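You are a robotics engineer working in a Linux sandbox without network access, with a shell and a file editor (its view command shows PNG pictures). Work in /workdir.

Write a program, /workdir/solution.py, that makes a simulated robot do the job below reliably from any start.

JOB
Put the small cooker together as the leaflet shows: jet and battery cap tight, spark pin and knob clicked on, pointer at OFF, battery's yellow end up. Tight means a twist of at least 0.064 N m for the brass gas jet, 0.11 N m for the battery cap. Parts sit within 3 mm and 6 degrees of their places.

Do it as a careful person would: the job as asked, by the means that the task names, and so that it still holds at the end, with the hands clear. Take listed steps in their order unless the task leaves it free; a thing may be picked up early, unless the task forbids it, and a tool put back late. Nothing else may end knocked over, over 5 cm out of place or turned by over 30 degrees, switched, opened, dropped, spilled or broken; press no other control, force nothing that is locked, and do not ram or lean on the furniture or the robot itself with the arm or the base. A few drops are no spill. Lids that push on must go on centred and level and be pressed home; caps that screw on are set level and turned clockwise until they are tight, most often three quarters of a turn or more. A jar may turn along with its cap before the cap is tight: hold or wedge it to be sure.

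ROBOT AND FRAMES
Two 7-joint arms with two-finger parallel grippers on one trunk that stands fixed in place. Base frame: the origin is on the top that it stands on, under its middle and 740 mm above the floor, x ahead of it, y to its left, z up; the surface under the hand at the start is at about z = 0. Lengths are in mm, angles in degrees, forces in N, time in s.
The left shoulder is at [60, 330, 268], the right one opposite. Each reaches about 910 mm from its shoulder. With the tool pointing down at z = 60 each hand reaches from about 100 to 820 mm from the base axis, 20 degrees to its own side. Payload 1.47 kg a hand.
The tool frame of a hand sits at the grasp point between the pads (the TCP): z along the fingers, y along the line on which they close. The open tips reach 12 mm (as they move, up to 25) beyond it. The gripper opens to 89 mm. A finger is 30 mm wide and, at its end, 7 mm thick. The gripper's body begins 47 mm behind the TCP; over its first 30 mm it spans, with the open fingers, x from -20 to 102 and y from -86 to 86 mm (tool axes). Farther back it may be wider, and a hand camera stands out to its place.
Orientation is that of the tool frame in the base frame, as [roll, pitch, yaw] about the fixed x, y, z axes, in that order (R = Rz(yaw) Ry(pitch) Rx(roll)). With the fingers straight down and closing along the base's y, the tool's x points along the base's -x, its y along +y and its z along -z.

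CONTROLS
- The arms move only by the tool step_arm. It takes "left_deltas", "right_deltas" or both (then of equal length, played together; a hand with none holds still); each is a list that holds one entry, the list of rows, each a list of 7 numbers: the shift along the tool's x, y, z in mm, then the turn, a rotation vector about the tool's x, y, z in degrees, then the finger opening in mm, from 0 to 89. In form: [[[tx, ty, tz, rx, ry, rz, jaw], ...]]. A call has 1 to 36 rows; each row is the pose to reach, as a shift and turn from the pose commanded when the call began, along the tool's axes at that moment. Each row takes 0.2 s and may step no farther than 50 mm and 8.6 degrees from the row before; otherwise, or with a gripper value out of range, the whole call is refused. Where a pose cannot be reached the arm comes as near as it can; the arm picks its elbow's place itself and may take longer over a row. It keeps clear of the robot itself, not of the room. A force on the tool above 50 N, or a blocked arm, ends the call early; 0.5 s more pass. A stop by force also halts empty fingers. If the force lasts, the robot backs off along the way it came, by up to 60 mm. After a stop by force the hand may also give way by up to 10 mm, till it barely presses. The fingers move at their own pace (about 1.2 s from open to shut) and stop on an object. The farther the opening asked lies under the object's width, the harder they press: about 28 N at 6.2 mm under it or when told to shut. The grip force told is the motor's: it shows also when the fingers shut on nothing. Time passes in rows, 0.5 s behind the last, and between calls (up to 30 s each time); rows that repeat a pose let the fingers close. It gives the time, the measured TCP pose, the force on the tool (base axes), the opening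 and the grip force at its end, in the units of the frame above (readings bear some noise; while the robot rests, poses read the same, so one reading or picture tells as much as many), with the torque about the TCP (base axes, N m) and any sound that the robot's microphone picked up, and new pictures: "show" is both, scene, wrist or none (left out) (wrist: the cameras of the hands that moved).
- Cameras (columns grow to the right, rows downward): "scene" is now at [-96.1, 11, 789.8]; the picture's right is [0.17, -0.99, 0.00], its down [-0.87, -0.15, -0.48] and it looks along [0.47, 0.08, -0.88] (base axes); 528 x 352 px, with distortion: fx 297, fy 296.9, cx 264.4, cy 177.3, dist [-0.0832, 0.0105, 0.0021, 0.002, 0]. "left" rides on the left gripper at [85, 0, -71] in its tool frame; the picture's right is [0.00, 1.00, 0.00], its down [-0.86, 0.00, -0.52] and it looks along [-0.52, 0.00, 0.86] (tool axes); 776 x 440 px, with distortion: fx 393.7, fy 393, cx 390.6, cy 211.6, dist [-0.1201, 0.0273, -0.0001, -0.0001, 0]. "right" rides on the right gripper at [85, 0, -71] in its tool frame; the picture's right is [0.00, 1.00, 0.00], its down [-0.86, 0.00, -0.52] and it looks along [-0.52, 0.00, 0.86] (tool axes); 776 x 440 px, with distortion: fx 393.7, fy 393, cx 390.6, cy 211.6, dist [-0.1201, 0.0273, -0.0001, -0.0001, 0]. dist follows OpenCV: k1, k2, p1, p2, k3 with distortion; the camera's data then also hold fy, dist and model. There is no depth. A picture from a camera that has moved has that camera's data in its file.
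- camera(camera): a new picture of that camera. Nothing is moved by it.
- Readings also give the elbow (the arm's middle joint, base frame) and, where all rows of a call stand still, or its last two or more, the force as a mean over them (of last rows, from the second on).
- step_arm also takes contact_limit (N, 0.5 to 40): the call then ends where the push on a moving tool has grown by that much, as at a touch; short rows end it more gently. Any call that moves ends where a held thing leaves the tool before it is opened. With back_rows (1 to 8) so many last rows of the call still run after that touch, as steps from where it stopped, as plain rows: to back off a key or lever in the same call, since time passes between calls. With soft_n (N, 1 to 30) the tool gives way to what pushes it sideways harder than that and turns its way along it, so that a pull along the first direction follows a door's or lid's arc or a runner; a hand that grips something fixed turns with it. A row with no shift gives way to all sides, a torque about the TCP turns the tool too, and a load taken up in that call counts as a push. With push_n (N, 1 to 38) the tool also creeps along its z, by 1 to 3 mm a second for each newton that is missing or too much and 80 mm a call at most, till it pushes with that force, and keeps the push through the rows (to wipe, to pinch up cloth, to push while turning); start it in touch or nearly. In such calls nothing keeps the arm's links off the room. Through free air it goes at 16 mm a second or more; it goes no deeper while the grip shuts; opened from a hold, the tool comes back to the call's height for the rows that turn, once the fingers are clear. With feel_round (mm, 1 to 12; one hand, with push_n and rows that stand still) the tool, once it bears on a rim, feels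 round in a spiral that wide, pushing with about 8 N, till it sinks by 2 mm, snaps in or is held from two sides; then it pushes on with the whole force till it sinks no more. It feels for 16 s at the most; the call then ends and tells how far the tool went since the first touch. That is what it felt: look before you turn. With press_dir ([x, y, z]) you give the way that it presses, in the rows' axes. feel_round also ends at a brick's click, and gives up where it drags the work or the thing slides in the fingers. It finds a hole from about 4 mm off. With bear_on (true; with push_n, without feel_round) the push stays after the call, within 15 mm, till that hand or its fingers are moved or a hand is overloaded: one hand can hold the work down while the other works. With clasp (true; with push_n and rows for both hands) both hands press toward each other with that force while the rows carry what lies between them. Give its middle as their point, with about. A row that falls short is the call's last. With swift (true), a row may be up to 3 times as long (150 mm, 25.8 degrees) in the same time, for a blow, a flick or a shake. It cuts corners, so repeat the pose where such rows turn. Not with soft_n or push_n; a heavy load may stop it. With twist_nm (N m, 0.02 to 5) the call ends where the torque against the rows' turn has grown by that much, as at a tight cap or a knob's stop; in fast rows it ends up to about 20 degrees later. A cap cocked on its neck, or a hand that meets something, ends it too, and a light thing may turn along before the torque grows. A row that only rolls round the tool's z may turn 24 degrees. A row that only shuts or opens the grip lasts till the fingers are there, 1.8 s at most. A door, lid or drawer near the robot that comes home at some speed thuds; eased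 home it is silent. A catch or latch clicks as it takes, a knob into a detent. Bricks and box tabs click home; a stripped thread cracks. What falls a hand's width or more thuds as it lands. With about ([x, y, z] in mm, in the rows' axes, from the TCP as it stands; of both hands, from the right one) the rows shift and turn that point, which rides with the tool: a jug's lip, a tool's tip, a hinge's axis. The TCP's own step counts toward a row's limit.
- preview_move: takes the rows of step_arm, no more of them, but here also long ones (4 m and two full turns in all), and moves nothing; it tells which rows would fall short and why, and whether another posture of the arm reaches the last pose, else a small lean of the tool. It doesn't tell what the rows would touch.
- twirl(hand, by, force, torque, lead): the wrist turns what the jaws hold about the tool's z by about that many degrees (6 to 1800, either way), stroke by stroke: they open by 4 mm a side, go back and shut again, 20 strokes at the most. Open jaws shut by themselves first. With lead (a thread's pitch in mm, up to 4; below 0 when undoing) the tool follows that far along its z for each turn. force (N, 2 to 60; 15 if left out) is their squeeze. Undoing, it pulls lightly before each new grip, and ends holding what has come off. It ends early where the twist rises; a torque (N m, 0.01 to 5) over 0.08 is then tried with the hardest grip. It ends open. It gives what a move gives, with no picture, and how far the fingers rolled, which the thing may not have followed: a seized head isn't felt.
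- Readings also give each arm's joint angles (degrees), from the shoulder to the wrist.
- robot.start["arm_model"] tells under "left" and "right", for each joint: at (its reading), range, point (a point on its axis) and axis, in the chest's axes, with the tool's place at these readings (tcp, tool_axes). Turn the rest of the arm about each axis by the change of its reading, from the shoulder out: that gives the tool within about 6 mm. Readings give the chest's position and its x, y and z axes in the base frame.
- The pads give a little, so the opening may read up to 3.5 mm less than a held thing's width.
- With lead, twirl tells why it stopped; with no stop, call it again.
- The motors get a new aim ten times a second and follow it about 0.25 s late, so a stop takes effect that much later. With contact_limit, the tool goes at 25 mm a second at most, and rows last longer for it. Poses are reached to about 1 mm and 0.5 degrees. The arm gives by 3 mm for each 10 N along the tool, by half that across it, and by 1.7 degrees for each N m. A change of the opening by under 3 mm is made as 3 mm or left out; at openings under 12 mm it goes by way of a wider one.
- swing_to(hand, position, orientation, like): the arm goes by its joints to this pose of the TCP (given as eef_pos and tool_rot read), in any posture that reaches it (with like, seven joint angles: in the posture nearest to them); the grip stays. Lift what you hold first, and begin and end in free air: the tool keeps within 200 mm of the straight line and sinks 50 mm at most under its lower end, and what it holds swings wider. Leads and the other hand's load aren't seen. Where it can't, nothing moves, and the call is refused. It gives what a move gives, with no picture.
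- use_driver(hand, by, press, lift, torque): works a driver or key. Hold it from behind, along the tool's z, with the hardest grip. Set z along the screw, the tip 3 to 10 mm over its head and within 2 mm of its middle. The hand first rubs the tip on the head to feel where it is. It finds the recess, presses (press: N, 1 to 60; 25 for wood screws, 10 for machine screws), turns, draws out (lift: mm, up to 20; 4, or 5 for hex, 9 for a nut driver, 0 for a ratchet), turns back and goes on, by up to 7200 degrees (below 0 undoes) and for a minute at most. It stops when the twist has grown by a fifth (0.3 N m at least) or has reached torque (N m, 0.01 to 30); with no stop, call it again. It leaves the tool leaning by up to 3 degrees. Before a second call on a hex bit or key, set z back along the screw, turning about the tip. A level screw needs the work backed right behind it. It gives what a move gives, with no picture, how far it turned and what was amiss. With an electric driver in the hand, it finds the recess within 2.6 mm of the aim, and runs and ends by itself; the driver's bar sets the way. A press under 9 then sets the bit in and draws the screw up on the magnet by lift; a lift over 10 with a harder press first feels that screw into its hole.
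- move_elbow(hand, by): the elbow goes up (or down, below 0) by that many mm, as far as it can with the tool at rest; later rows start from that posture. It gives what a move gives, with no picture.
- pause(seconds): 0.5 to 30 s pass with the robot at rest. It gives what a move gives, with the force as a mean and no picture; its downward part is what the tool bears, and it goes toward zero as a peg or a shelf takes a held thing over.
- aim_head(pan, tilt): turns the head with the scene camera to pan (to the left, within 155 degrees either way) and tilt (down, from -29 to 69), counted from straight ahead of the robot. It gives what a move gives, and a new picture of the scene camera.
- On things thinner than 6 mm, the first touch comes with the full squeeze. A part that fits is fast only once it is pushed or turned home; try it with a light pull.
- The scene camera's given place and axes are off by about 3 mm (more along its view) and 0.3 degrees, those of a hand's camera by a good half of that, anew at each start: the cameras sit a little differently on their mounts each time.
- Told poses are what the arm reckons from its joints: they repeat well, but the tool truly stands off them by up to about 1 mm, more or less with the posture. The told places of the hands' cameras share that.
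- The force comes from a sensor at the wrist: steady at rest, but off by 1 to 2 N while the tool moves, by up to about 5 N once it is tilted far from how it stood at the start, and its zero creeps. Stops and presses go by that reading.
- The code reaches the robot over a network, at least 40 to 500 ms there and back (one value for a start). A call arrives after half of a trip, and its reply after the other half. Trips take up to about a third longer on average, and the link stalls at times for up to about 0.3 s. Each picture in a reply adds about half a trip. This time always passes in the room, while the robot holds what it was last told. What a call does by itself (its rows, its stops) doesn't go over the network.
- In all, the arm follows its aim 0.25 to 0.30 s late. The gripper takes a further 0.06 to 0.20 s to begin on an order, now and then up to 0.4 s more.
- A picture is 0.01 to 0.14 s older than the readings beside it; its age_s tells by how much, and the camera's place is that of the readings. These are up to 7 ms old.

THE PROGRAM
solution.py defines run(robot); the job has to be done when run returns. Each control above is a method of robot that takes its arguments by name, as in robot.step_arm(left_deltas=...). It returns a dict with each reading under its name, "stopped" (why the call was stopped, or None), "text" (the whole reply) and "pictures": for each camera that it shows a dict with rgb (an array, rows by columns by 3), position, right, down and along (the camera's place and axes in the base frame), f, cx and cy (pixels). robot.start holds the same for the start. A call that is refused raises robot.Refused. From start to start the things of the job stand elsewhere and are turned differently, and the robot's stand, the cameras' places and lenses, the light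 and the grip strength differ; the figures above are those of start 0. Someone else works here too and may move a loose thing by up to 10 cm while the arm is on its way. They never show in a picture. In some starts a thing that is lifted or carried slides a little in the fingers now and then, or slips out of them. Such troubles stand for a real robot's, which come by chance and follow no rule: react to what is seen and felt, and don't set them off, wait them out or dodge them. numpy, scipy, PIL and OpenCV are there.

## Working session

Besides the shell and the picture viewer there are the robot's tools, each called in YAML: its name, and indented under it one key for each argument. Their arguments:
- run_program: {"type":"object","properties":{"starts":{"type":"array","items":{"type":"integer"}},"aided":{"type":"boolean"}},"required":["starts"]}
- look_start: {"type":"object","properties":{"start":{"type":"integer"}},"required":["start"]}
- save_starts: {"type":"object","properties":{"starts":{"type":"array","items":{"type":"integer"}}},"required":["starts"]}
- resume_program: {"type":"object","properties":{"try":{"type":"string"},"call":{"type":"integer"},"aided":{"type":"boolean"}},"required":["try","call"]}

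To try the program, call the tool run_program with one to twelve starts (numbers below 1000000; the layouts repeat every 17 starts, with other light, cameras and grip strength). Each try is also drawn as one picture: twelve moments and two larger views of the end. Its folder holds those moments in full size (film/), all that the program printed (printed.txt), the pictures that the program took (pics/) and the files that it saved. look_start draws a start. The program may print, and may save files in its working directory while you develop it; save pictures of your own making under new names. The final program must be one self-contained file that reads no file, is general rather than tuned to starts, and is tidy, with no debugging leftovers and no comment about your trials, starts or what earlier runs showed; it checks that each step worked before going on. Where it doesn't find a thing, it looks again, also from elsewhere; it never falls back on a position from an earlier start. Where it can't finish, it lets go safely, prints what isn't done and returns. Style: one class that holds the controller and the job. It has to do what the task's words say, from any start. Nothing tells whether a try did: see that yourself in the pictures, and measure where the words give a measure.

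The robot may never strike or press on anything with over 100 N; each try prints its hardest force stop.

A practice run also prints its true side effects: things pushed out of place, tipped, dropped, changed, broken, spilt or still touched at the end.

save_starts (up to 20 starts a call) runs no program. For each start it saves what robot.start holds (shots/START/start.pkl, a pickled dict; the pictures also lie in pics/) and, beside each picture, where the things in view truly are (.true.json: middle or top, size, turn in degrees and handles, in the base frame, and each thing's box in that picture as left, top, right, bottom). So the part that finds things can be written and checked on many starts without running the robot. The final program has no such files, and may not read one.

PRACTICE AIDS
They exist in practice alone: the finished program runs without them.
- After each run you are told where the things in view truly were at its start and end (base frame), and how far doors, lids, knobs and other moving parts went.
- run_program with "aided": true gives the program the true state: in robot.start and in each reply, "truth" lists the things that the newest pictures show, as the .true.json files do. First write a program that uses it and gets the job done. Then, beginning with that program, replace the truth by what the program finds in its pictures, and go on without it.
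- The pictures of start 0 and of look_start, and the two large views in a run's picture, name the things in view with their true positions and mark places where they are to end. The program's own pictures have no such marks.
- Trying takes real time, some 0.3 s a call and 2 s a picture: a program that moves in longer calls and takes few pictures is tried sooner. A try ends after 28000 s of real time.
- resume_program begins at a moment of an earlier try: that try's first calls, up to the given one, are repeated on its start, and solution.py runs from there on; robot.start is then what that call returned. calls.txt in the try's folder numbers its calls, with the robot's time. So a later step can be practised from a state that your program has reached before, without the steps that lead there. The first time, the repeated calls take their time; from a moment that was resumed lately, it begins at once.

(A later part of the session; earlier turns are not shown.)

run_program:
  starts: [3412,3413,3414,3415,3416,3417,3418,3419,3420,3421,3422,3423]

```text
start 3412: the program ran to its end; ended at 905 s after 413 calls; force stops 0; side effects: none; picture: runs/051_start3412/film.png
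truly, at the start (base frame, mm): small cooker body middle [248.0, 85.0, 45.0], turned -171.0 degrees; drip ring middle [358.0, -210.0, 10.0], turned -90.0 degrees; brass flame ring middle [197.0, 398.0, 14.0], turned -90.0 degrees; burner crown middle [197.0, 324.0, 13.0], turned -90.0 degrees; round pot stand middle [343.0, 405.0, 29.0], turned -90.0 degrees; knob collar middle [182.0, -160.0, 9.0], turned 23.0 degrees; ignition battery middle [403.0, -325.0, 29.0], turned -90.0 degrees; spark pin middle [333.0, -325.0, 26.0], turned 90.0 degrees; flame knob middle [218.0, -250.0, 18.0], turned -40.0 degrees; battery cap middle [198.0, -325.0, 17.0], turned 90.0 degrees; leaflet middle [571.0, 72.0, 133.0], turned -92.0 degrees; fittings tray middle [303.0, -240.0, 9.0], turned -90.0 degrees; burner tray middle [298.0, 405.0, 7.0], turned -90.0 degrees
truly, at the end (base frame, mm): small cooker body middle [248.0, 85.0, 45.0], turned -171.0 degrees; burner cup middle [305.0, 93.0, 71.0], turned 68.0 degrees; drip ring middle [306.0, 94.0, 76.0], turned -60.0 degrees; brass flame ring middle [306.0, 93.0, 94.0], turned -166.0 degrees; burner crown middle [307.0, 93.0, 105.0], turned 119.0 degrees; round pot stand middle [305.0, 93.0, 95.0], turned -172.0 degrees; knob collar middle [159.0, 124.0, 75.0], turned 83.0 degrees; spark pin middle [311.0, 57.0, 72.0], turned -145.0 degrees; flame knob middle [159.0, 124.0, 93.0], turned -172.0 degrees; battery cap middle [175.0, 18.0, 83.0], turned 180.0 degrees; burner tray middle [298.0, 405.0, 7.0], turned -90.0 degrees; fittings tray middle [303.0, -240.0, 9.0], turned -90.0 degrees

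start 3413: the program ran to its end; ended at 782 s after 376 calls; force stops 0; side effects: none; picture: runs/051_start3413/film.png
truly, at the start (base frame, mm): small cooker body middle [237.0, -111.0, 45.0], turned 174.0 degrees; burner cup middle [202.0, 342.0, 21.0], turned -89.0 degrees; drip ring middle [403.0, -415.0, 10.0], turned -118.0 degrees; brass flame ring middle [49.0, 194.0, 10.0], turned 169.0 degrees; burner crown middle [253.0, 108.0, 13.0], turned -90.0 degrees; round pot stand middle [398.0, 190.0, 29.0], turned -90.0 degrees; knob collar middle [262.0, -364.0, 9.0], turned 20.0 degrees; ignition battery middle [442.0, -541.0, 29.0], turned -91.0 degrees; brass gas jet middle [302.0, -538.0, 14.0], turned 89.0 degrees; spark pin middle [372.0, -539.0, 26.0], turned 89.0 degrees; flame knob middle [259.0, -462.0, 18.0], turned -41.0 degrees; battery cap middle [237.0, -536.0, 17.0], turned 89.0 degrees; leaflet middle [629.0, -113.0, 133.0], turned -89.0 degrees; burner tray middle [353.0, 190.0, 7.0], turned -90.0 degrees; fittings tray middle [344.0, -454.0, 9.0], turned -91.0 degrees
truly, at the end (base frame, mm): small cooker body middle [237.0, -111.0, 45.0], turned 174.0 degrees; burner cup middle [294.0, -118.0, 71.0], turned -43.0 degrees; drip ring middle [295.0, -118.0, 76.0], turned -88.0 degrees; brass flame ring middle [294.0, -117.0, 94.0], turned 49.0 degrees; burner crown middle [294.0, -118.0, 105.0], turned -90.0 degrees; round pot stand middle [294.0, -118.0, 95.0], turned -96.0 degrees; knob collar middle [161.0, -52.0, 75.0], turned -24.0 degrees; spark pin middle [291.0, -155.0, 72.0], turned 179.0 degrees; flame knob middle [161.0, -51.0, 93.0], turned 174.0 degrees; battery cap middle [150.0, -158.0, 83.0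], turned 138.0 degrees; fittings tray middle [344.0, -454.0, 9.0], turned -91.0 degrees; burner tray middle [353.0, 190.0, 7.0], turned -90.0 degrees

start 3414: the program ran to its end; ended at 772 s after 387 calls; force stops 0; side effects: none; picture: runs/051_start3414/film.png
truly, at the start (base frame, mm): small cooker body middle [357.0, 167.0, 45.0], turned 97.0 degrees; burner cup middle [85.0, 641.0, 21.0], turned 64.0 degrees; drip ring middle [408.0, -126.0, 10.0], turned -90.0 degrees; brass flame ring middle [62.0, 506.0, 10.0], turned -178.0 degrees; burner crown middle [253.0, 408.0, 13.0], turned -90.0 degrees; round pot stand middle [398.0, 490.0, 29.0], turned -90.0 degrees; knob collar middle [289.0, -90.0, 9.0], turned 48.0 degrees; ignition battery middle [454.0, -241.0, 29.0], turned -90.0 degrees; brass gas jet middle [314.0, -242.0, 14.0], turned 90.0 degrees; spark pin middle [384.0, -241.0, 26.0], turned 90.0 degrees; battery cap middle [249.0, -242.0, 17.0], turned 90.0 degrees; burner tray middle [353.0, 490.0, 7.0], turned -90.0 degrees; fittings tray middle [353.0, -157.0, 9.0], turned -90.0 degrees; leaflet middle [626.0, 173.0, 133.0], turned -89.0 degrees
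truly, at the end (base frame, mm): small cooker body middle [357.0, 167.0, 45.0], turned 97.0 degrees; burner cup middle [365.0, 110.0, 71.0], turned 3.0 degrees; drip ring middle [364.0, 109.0, 76.0], turned -74.0 degrees; brass flame ring middle [364.0, 110.0, 94.0], turned 62.0 degrees; burner crown middle [364.0, 110.0, 105.0], turned -75.0 degrees; round pot stand middle [364.0, 109.0, 95.0], turned -83.0 degrees; knob collar middle [399.0, 255.0, 75.0], turned 62.0 degrees; spark pin middle [327.0, 105.0, 72.0], turned 133.0 degrees; flame knob middle [399.0, 255.0, 93.0], turned 97.0 degrees; battery cap middle [293.0, 242.0, 83.0], turned -149.0 degrees; burner tray middle [353.0, 490.0, 7.0], turned -90.0 degrees; fittings tray middle [353.0, -157.0, 9.0], turned -90.0 degrees; leaflet middle [626.0, 173.0, 133.0], turned -89.0 degrees

start 3415: the program ran to its end; ended at 760 s after 365 calls; force stops 0; side effects: none; picture: runs/051_start3415/film.png
truly, at the start (base frame, mm): small cooker body middle [277.0, 29.0, 45.0], turned -179.0 degrees; burner cup middle [142.0, 420.0, 21.0], turned -5.0 degrees; drip ring middle [419.0, -249.0, 10.0], turned -93.0 degrees; brass flame ring middle [261.0, 464.0, 14.0], turned 67.0 degrees; burner crown middle [253.0, 308.0, 13.0], turned -90.0 degrees; round pot stand middle [398.0, 390.0, 29.0], turned -90.0 degrees; knob collar middle [281.0, -200.0, 9.0], turned -93.0 degrees; ignition battery middle [458.0, -366.0, 29.0], turned -93.0 degrees; brass gas jet middle [318.0, -359.0, 14.0], turned 87.0 degrees; spark pin middle [388.0, -362.0, 26.0], turned 87.0 degrees; flame knob middle [249.0, -263.0, 18.0], turned 173.0 degrees; battery cap middle [253.0, -356.0, 17.0], turned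 87.0 degrees; fittings tray middle [362.0, -276.0, 9.0], turned -93.0 degrees; leaflet middle [624.0, 100.0, 133.0], turned -92.0 degrees; burner tray middle [353.0, 390.0, 7.0], turned -90.0 degrees
truly, at the end (base frame, mm): small cooker body middle [277.0, 29.0, 45.0], turned -179.0 degrees; burner cup middle [335.0, 30.0, 71.0], turned 10.0 degrees; drip ring middle [334.0, 30.0, 76.0], turned -33.0 degrees; brass flame ring middle [335.0, 30.0, 94.0], turned 52.0 degrees; burner crown middle [334.0, 30.0, 105.0], turned -90.0 degrees; round pot stand middle [334.0, 30.0, 95.0], turned -178.0 degrees; knob collar middle [193.0, 78.0, 75.0], turned -77.0 degrees; spark pin middle [335.0, -8.0, 72.0], turned 151.0 degrees; flame knob middle [193.0, 78.0, 93.0], turned -178.0 degrees; battery cap middle [196.0, -29.0, 83.0], turned 153.0 degrees; burner tray middle [353.0, 390.0, 7.0], turned -90.0 degrees; fittings tray middle [362.0, -276.0, 9.0], turned -93.0 degrees

start 3416: the program ran to its end; ended at 672 s after 345 calls; force stops 0; side effects: none; picture: runs/051_start3416/film.png
truly, at the start (base frame, mm): small cooker body middle [274.0, -15.0, 45.0], turned -170.0 degrees; burner cup middle [221.0, 435.0, 21.0], turned 137.0 degrees; drip ring middle [406.0, -308.0, 10.0], turned -91.0 degrees; brass flame ring middle [219.0, 319.0, 14.0], turned -73.0 degrees; burner crown middle [214.0, 203.0, 13.0], turned -94.0 degrees; round pot stand middle [364.0, 275.0, 29.0], turned -94.0 degrees; knob collar middle [241.0, -243.0, 9.0], turned -73.0 degrees; ignition battery middle [449.0, -424.0, 29.0], turned -91.0 degrees; brass gas jet middle [309.0, -422.0, 14.0], turned 89.0 degrees; spark pin middle [379.0, -423.0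, 26.0], turned 89.0 degrees; flame knob middle [223.0, -361.0, 18.0], turned 159.0 degrees; battery cap middle [244.0, -421.0, 17.0], turned 89.0 degrees; leaflet middle [620.0, 114.0, 133.0], turned -92.0 degrees; fittings tray middle [351.0, -337.0, 9.0], turned -91.0 degrees; burner tray middle [319.0, 278.0, 7.0], turned -94.0 degrees
truly, at the end (base frame, mm): small cooker body middle [274.0, -14.0, 45.0], turned -170.0 degrees; burner cup middle [331.0, -4.0, 71.0], turned 17.0 degrees; drip ring middle [331.0, -4.0, 76.0], turned -31.0 degrees; brass flame ring middle [331.0, -4.0, 94.0], turned -117.0 degrees; burner crown middle [331.0, -4.0, 105.0], turned -110.0 degrees; round pot stand middle [364.0, 275.0, 29.0], turned -94.0 degrees; knob collar middle [241.0, -243.0, 9.0], turned -73.0 degrees; ignition battery middle [449.0, -424.0, 29.0], turned -91.0 degrees; spark pin middle [337.0, -41.0, 72.0], turned -150.0 degrees; flame knob middle [223.0, -361.0, 18.0], turned 159.0 degrees; battery cap middle [244.0, -421.0, 17.0], turned 89.0 degrees; burner tray middle [319.0, 278.0, 7.0], turned -94.0 degrees; fittings tray middle [351.0, -337.0, 9.0], turned -91.0 degrees; leaflet middle [620.0, 114.0, 133.0], turned -92.0 degrees
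Stopped: the collar would not go into its place. Not done: collar, knob, battery, battery cap, pot stand.

start 3417: the program ran to its end; ended at 958 s after 482 calls; force stops 0; side effects: none; picture: runs/051_start3417/film.png
truly, at the start (base frame, mm): small cooker body middle [281.0, 83.0, 45.0], turned -87.0 degrees; burner cup middle [224.0, 508.0, 25.0], turned -26.0 degrees; drip ring middle [380.0, -249.0, 10.0], turned -102.0 degrees; brass flame ring middle [222.0, 401.0, 14.0], turned 79.0 degrees; burner crown middle [238.0, 327.0, 13.0], turned -92.0 degrees; round pot stand middle [386.0, 403.0, 29.0], turned -92.0 degrees; knob collar middle [223.0, -148.0, 9.0], turned -176.0 degrees; ignition battery middle [400.0, -371.0, 29.0], turned -102.0 degrees; brass gas jet middle [263.0, -341.0, 14.0], turned 78.0 degrees; spark pin middle [332.0, -356.0, 26.0], turned 78.0 degrees; flame knob middle [235.0, -258.0, 18.0], turned -52.0 degrees; battery cap middle [200.0, -328.0, 17.0], turned 78.0 degrees; fittings tray middle [320.0, -267.0, 9.0], turned -102.0 degrees; leaflet middle [621.0, 71.0, 133.0], turned -87.0 degrees; burner tray middle [341.0, 405.0, 7.0], turned -92.0 degrees
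truly, at the end (base frame, mm): small cooker body middle [281.0, 82.0, 45.0], turned -87.0 degrees; burner cup middle [279.0, 140.0, 71.0], turned -161.0 degrees; drip ring middle [278.0, 139.0, 76.0], turned -43.0 degrees; brass flame ring middle [279.0, 139.0, 94.0], turned 19.0 degrees; burner crown middle [279.0, 140.0, 105.0], turned 132.0 degrees; round pot stand middle [278.0, 140.0, 95.0], turned -88.0 degrees; knob collar middle [233.0, -3.0, 75.0], turned -131.0 degrees; spark pin middle [316.0, 142.0, 72.0], turned -158.0 degrees; flame knob middle [234.0, -3.0, 93.0], turned -87.0 degrees; battery cap middle [341.0, 3.0, 83.0], turned -172.0 degrees; burner tray middle [341.0, 405.0, 7.0], turned -92.0 degrees; fittings tray middle [320.0, -267.0, 9.0], turned -102.0 degrees

start 3418: the program ran to its end; ended at 980 s after 436 calls; force stops 0; side effects: none; picture: runs/051_start3418/film.png
truly, at the start (base frame, mm): small cooker body middle [282.0, 131.0, 45.0], turned -84.0 degrees; burner cup middle [161.0, 584.0, 21.0], turned -49.0 degrees; drip ring middle [334.0, -160.0, 10.0], turned -87.0 degrees; brass flame ring middle [181.0, 435.0, 14.0], turned 69.0 degrees; burner crown middle [203.0, 358.0, 13.0], turned -90.0 degrees; round pot stand middle [348.0, 440.0, 29.0], turned -90.0 degrees; knob collar middle [195.0, -115.0, 9.0], turned -81.0 degrees; ignition battery middle [385.0, -272.0, 29.0], turned -87.0 degrees; spark pin middle [315.0, -276.0, 26.0], turned 93.0 degrees; flame knob middle [196.0, -206.0, 18.0], turned -37.0 degrees; battery cap middle [180.0, -282.0, 17.0], turned 93.0 degrees; leaflet middle [576.0, 82.0, 133.0], turned -89.0 degrees; burner tray middle [303.0, 440.0, 7.0], turned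 -90.0 degrees; fittings tray middle [281.0, -192.0, 9.0], turned -87.0 degrees
truly, at the end (base frame, mm): small cooker body middle [282.0, 131.0, 45.0], turned -84.0 degrees; burner cup middle [276.0, 189.0, 71.0], turned -49.0 degrees; drip ring middle [276.0, 189.0, 76.0], turned -118.0 degrees; brass flame ring middle [277.0, 189.0, 94.0], turned 114.0 degrees; burner crown middle [277.0, 189.0, 105.0], turned -135.0 degrees; round pot stand middle [276.0, 189.0, 95.0], turned -85.0 degrees; knob collar middle [238.0, 44.0, 75.0], turned -81.0 degrees; spark pin middle [313.0, 192.0, 72.0], turned -151.0 degrees; flame knob middle [238.0, 44.0, 93.0], turned -84.0 degrees; battery cap middle [344.0, 55.0, 83.0], turned 52.0 degrees; burner tray middle [303.0, 440.0, 7.0], turned -90.0 degrees; fittings tray middle [281.0, -192.0, 9.0], turned -87.0 degrees

start 3419: the program ran to its end; ended at 789 s after 398 calls; force stops 0; side effects: none; picture: runs/051_start3419/film.png
truly, at the start (base frame, mm): small cooker body middle [303.0, 30.0, 45.0], turned -12.0 degrees; burner cup middle [146.0, 473.0, 21.0], turned 136.0 degrees; drip ring middle [408.0, -260.0, 10.0], turned -90.0 degrees; brass flame ring middle [235.0, 361.0, 14.0], turned -80.0 degrees; burner crown middle [248.0, 288.0, 13.0], turned -80.0 degrees; round pot stand middle [376.0, 393.0, 29.0], turned -80.0 degrees; knob collar middle [232.0, -213.0, 9.0], turned 165.0 degrees; ignition battery middle [453.0, -375.0, 29.0], turned -90.0 degrees; brass gas jet middle [313.0, -375.0, 14.0], turned 90.0 degrees; spark pin middle [383.0, -375.0, 26.0], turned 90.0 degrees; flame knob middle [238.0, -297.0, 18.0], turned -106.0 degrees; battery cap middle [248.0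, -375.0, 17.0], turned 90.0 degrees; fittings tray middle [353.0, -290.0, 9.0], turned -90.0 degrees; leaflet middle [627.0, 59.0, 133.0], turned -91.0 degrees
truly, at the end (base frame, mm): small cooker body middle [303.0, 30.0, 45.0], turned -12.0 degrees; burner cup middle [246.0, 41.0, 71.0], turned -179.0 degrees; drip ring middle [246.0, 42.0, 76.0], turned -76.0 degrees; brass flame ring middle [246.0, 41.0, 94.0], turned -154.0 degrees; burner crown middle [247.0, 41.0, 105.0], turned 175.0 degrees; round pot stand middle [246.0, 42.0, 95.0], turned 169.0 degrees; knob collar middle [372.0, -39.0, 75.0], turned -180.0 degrees; spark pin middle [254.0, 78.0, 72.0], turned 144.0 degrees; flame knob middle [373.0, -38.0, 93.0], turned -12.0 degrees; battery cap middle [395.0, 66.0, 83.0], turned 80.0 degrees; burner tray middle [332.0, 386.0, 7.0], turned -80.0 degrees; fittings tray middle [353.0, -290.0, 9.0], turned -90.0 degrees

start 3420: the program ran to its end; ended at 797 s after 372 calls; force stops 0; side effects: none; picture: runs/051_start3420/film.png
truly, at the start (base frame, mm): small cooker body middle [285.0, -123.0, 45.0], turned -93.0 degrees; burner cup middle [132.0, 210.0, 21.0], turned 166.0 degrees; drip ring middle [385.0, -427.0, 10.0], turned -96.0 degrees; brass flame ring middle [218.0, 339.0, 12.0], turned 40.0 degrees; burner crown middle [253.0, 108.0, 13.0], turned -90.0 degrees; round pot stand middle [398.0, 190.0, 29.0], turned -90.0 degrees; knob collar middle [250.0, -372.0, 9.0], turned -96.0 degrees; ignition battery middle [419.0, -546.0, 29.0], turned -96.0 degrees; brass gas jet middle [279.0, -533.0, 14.0], turned 84.0 degrees; spark pin middle [349.0, -540.0, 26.0], turned 84.0 degrees; flame knob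 middle [242.0, -454.0, 18.0], turned -46.0 degrees; battery cap middle [215.0, -527.0, 17.0], turned 84.0 degrees; leaflet middle [616.0, -114.0, 133.0], turned -90.0 degrees; burner tray middle [353.0, 190.0, 7.0], turned -90.0 degrees
truly, at the end (base frame, mm): small cooker body middle [285.0, -123.0, 45.0], turned -93.0 degrees; burner cup middle [289.0, -66.0, 71.0], turned -133.0 degrees; drip ring middle [289.0, -65.0, 76.0], turned -95.0 degrees; brass flame ring middle [290.0, -66.0, 94.0], turned -94.0 degrees; burner crown middle [290.0, -66.0, 105.0], turned -75.0 degrees; round pot stand middle [289.0, -66.0, 95.0], turned -93.0 degrees; knob collar middle [228.0, -202.0, 75.0], turned -125.0 degrees; spark pin middle [326.0, -68.0, 72.0], turned -142.0 degrees; flame knob middle [229.0, -203.0, 93.0], turned -93.0 degrees; battery cap middle [335.0, -209.0, 83.0], turned -136.0 degrees; fittings tray middle [327.0, -452.0, 9.0], turned -96.0 degrees; burner tray middle [353.0, 190.0, 7.0], turned -90.0 degrees

start 3421: the program ran to its end; ended at 842 s after 414 calls; force stops 0; side effects: none; picture: runs/051_start3421/film.png
truly, at the start (base frame, mm): small cooker body middle [320.0, 66.0, 45.0], turned -93.0 degrees; burner cup middle [83.0, 458.0, 21.0], turned -104.0 degrees; drip ring middle [408.0, -210.0, 10.0], turned -90.0 degrees; brass flame ring middle [255.0, 412.0, 14.0], turned 26.0 degrees; burner crown middle [253.0, 308.0, 13.0], turned -90.0 degrees; round pot stand middle [398.0, 390.0, 29.0], turned -90.0 degrees; knob collar middle [289.0, -166.0, 9.0], turned -113.0 degrees; ignition battery middle [453.0, -325.0, 29.0], turned -90.0 degrees; brass gas jet middle [313.0, -325.0, 14.0], turned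 90.0 degrees; spark pin middle [383.0, -325.0, 26.0], turned 90.0 degrees; flame knob middle [268.0, -250.0, 18.0], turned -40.0 degrees; leaflet middle [621.0, 118.0, 133.0], turned -91.0 degrees; fittings tray middle [353.0, -240.0, 9.0], turned -90.0 degrees; burner tray middle [353.0, 390.0, 7.0], turned -90.0 degrees
truly, at the end (base frame, mm): small cooker body middle [320.0, 66.0, 45.0], turned -93.0 degrees; burner cup middle [322.0, 123.0, 71.0], turned -164.0 degrees; drip ring middle [323.0, 124.0, 78.0], turned -61.0 degrees; brass flame ring middle [323.0, 123.0, 94.0], turned -33.0 degrees; burner crown middle [322.0, 123.0, 105.0], turned -90.0 degrees; round pot stand middle [323.0, 124.0, 95.0], turned 177.0 degrees; knob collar middle [264.0, -15.0, 75.0], turned -83.0 degrees; spark pin middle [360.0, 122.0, 72.0], turned -162.0 degrees; flame knob middle [264.0, -14.0, 93.0], turned -92.0 degrees; battery cap middle [371.0, -19.0, 83.0], turned -177.0 degrees; burner tray middle [353.0, 390.0, 7.0], turned -90.0 degrees; fittings tray middle [353.0, -240.0, 9.0], turned -90.0 degrees

start 3422: the program ran to its end; ended at 894 s after 395 calls; force stops 0; side effects: none; picture: runs/051_start3422/film.png
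truly, at the start (base frame, mm): small cooker body middle [312.0, 97.0, 45.0], turned -15.0 degrees; burner cup middle [124.0, 553.0, 21.0], turned -43.0 degrees; drip ring middle [387.0, -180.0, 10.0], turned -85.0 degrees; brass flame ring middle [253.0, 432.0, 14.0], turned -90.0 degrees; burner crown middle [253.0, 358.0, 13.0], turned -90.0 degrees; round pot stand middle [398.0, 440.0, 29.0], turned -90.0 degrees; knob collar middle [222.0, -142.0, 9.0], turned 87.0 degrees; ignition battery middle [442.0, -291.0, 29.0], turned -85.0 degrees; brass gas jet middle [302.0, -303.0, 14.0], turned 95.0 degrees; spark pin middle [372.0, -297.0, 26.0], turned 95.0 degrees; flame knob middle [254.0, -255.0, 18.0], turned 13.0 degrees; battery cap middle [238.0, -309.0, 17.0], turned 95.0 degrees; leaflet middle [628.0, 145.0, 133.0], turned -91.0 degrees; fittings tray middle [335.0, -215.0, 9.0], turned -85.0 degrees; burner tray middle [353.0, 440.0, 7.0], turned -90.0 degrees
truly, at the end (base frame, mm): small cooker body middle [312.0, 97.0, 45.0], turned -15.0 degrees; burner cup middle [256.0, 112.0, 71.0], turned -73.0 degrees; drip ring middle [257.0, 112.0, 76.0], turned -9.0 degrees; brass flame ring middle [256.0, 112.0, 94.0], turned -150.0 degrees; burner crown middle [257.0, 112.0, 105.0], turned 150.0 degrees; round pot stand middle [258.0, 111.0, 95.0], turned 165.0 degrees; knob collar middle [378.0, 25.0, 75.0], turned 163.0 degrees; spark pin middle [267.0, 148.0, 72.0], turned 94.0 degrees; flame knob middle [378.0, 24.0, 93.0], turned -15.0 degrees; battery cap middle [406.0, 128.0, 83.0], turned 65.0 degrees; burner tray middle [353.0, 440.0, 7.0], turned -90.0 degrees; fittings tray middle [335.0, -215.0, 9.0], turned -85.0 degrees; leaflet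 middle [628.0, 145.0, 133.0], turned -91.0 degrees

start 3423: the program ran to its end; ended at 812 s after 379 calls; force stops 0; side effects: none; picture: runs/051_start3423/film.png
truly, at the start (base frame, mm): small cooker body middle [262.0, 134.0, 45.0], turned -170.0 degrees; burner cup middle [62.0, 485.0, 21.0], turned -150.0 degrees; drip ring middle [408.0, -110.0, 10.0], turned -90.0 degrees; brass flame ring middle [253.0, 482.0, 14.0], turned -90.0 degrees; burner crown middle [253.0, 408.0, 13.0], turned -90.0 degrees; round pot stand middle [398.0, 490.0, 29.0], turned -90.0 degrees; knob collar middle [242.0, -74.0, 9.0], turned -1.0 degrees; ignition battery middle [453.0, -225.0, 29.0], turned -90.0 degrees; brass gas jet middle [313.0, -225.0, 14.0], turned 90.0 degrees; spark pin middle [383.0, -225.0, 26.0], turned 90.0 degrees; flame knob middle [283.0, -152.0, 18.0], turned 39.0 degrees; battery cap middle [248.0, -225.0, 17.0], turned 90.0 degrees; burner tray middle [353.0, 490.0, 7.0], turned -90.0 degrees; leaflet middle [618.0, 185.0, 133.0], turned -90.0 degrees; fittings tray middle [353.0, -140.0, 9.0], turned -90.0 degrees
truly, at the end (base frame, mm): small cooker body middle [262.0, 134.0, 45.0], turned -170.0 degrees; burner cup middle [319.0, 144.0, 71.0], turned 0.0 degrees; drip ring middle [318.0, 144.0, 76.0], turned -89.0 degrees; brass flame ring middle [319.0, 144.0, 94.0], turned 179.0 degrees; burner crown middle [320.0, 144.0, 105.0], turned -120.0 degrees; round pot stand middle [319.0, 144.0, 95.0], turned -169.0 degrees; knob collar middle [172.0, 170.0, 75.0], turned 59.0 degrees; spark pin middle [325.0, 107.0, 72.0], turned -146.0 degrees; flame knob middle [171.0, 170.0, 93.0], turned -170.0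 degrees; battery cap middle [190.0, 65.0, 83.0], turned 155.0 degrees; burner tray middle [353.0, 490.0, 7.0], turned -90.0 degrees; fittings tray middle [353.0, -140.0, 9.0], turned -90.0 degrees; leaflet middle [618.0, 185.0, 133.0], turned -90.0 degrees
```

```bash
cd /workdir/runs/051_start3416; cat printed.txt | tail -3; sed -n '235,345p' calls.txt | cut -c1-170 | head -70; ls film pics | head -20
```

```text
Stopped: the collar would not go into its place. Not done: collar, knob, battery, battery cap, pot stand.
235 489.4 s swing_to
236 491.3 s swing_to
237 493.1 s swing_to
238 494.5 s step_arm
239 494.6 s camera
240 496.2 s step_arm
241 496.3 s camera
242 499.9 s step_arm
243 500.9 s step_arm
244 502.1 s step_arm
245 503.9 s step_arm
246 506.5 s swing_to
247 508.1 s swing_to
248 511.2 s swing_to
249 512.2 s step_arm
250 512.2 s camera
251 514.8 s swing_to
252 515.8 s step_arm
253 515.9 s camera
254 519.5 s swing_to
255 521.9 s swing_to
256 524.3 s swing_to
257 526.1 s step_arm
258 526.2 s camera
259 527.9 s step_arm
260 527.9 s camera
261 531.5 s step_arm
262 532.5 s step_arm
263 533.7 s step_arm
264 535.5 s step_arm
265 539.0 s swing_to
266 541.4 s swing_to
267 544.5 s swing_to
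268 545.5 s step_arm
269 545.6 s camera
270 548.2 s swing_to
271 549.2 s step_arm
272 549.3 s camera
273 553.0 s swing_to
274 555.5 s swing_to
275 557.9 s swing_to
276 559.7 s step_arm
277 559.7 s camera
278 561.4 s step_arm
279 561.5 s camera
280 565.1 s step_arm
281 566.1 s step_arm
282 567.3 s step_arm
283 569.1 s step_arm
284 572.0 s swing_to
285 574.4 s swing_to
286 577.5 s swing_to
287 578.5 s step_arm
288 578.5 s camera
289 581.1 s swing_to
290 582.1 s step_arm
291 582.2 s camera
292 585.6 s swing_to
293 588.1 s swing_to
294 589.7 s swing_to
295 591.5 s step_arm
296 591.6 s camera
297 593.3 s step_arm
298 593.4 s camera
299 597.0 s step_arm
300 598.0 s step_arm
301 599.2 s step_arm
302 601.0 s step_arm
303 603.8 s swing_to
304 605.4 s swing_to
film:
00_0s.png
01_28s.png
02_57s.png
03_76s.png
04_99s.png
05_153s.png
06_234s.png
07_318s.png
08_396s.png
09_464s.png
10_574s.png
11_672s.png

pics:
000_left.json
000_left.png
000_right.json
000_right.png
000_scene.json
```

View /workdir/runs/051_start3416/film.png

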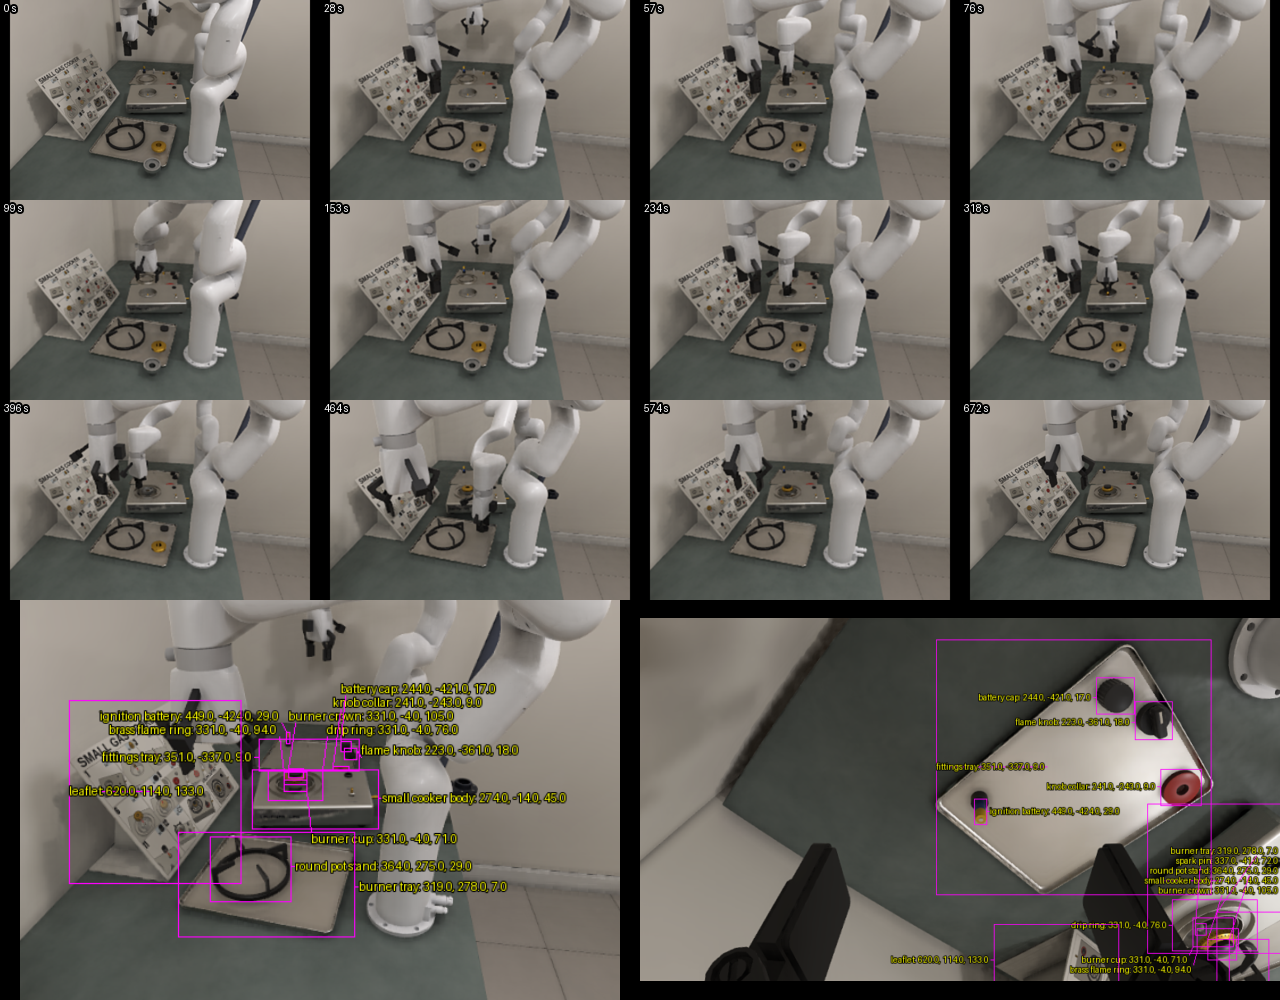

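```bash
cd /workdir/runs/051_start3421; awk '{print $1,$2,$4}' calls.txt | sed -n '150,215p' | tr '\n' ';' | sed 's/step_arm/s/g; s/swing_to/SW/g; s/camera/CAM/g'; ls; python3 - <<'E'
import cv2
im=cv2.imread('film.png'); print(im.shape); cv2.imwrite('/tmp/a.png',im[600:])
E
```

```text
150 350.9 twirl;151 352.3 s;152 354.0 s;153 355.3 s;154 356.6 s;155 358.0 s;156 359.3 s;157 360.6 s;158 362.0 s;159 363.5 s;160 365.6 s;161 365.8 CAM;162 371.1 SW;163 373.0 s;164 373.2 CAM;165 375.1 s;166 375.2 CAM;167 378.6 s;168 378.7 CAM;169 381.1 s;170 382.8 s;171 384.9 s;172 387.1 SW;173 388.2 s;174 388.4 CAM;175 391.9 s;176 392.1 CAM;177 394.4 s;178 397.7 s;179 401.1 s;180 402.8 s;181 404.3 s;182 405.6 s;183 406.9 s;184 408.3 s;185 409.8 s;186 411.3 s;187 412.6 s;188 414.1 s;189 416.3 s;190 416.5 CAM;191 419.7 SW;192 422.8 SW;193 424.3 s;194 424.6 CAM;195 426.9 s;196 427.1 CAM;197 429.8 s;198 430.0 CAM;199 432.1 s;200 433.7 s;201 436.0 s;202 438.6 SW;203 439.7 s;204 439.9 CAM;205 443.6 s;206 443.8 CAM;207 446.3 s;208 451.7 s;209 453.2 s;210 454.5 s;211 456.1 s;212 457.8 s;213 458.0 CAM;214 460.8 SW;215 462.4 SW;calls.txt
film
film.png
pics
printed.txt
solution.py
(1000, 1280, 3)
```

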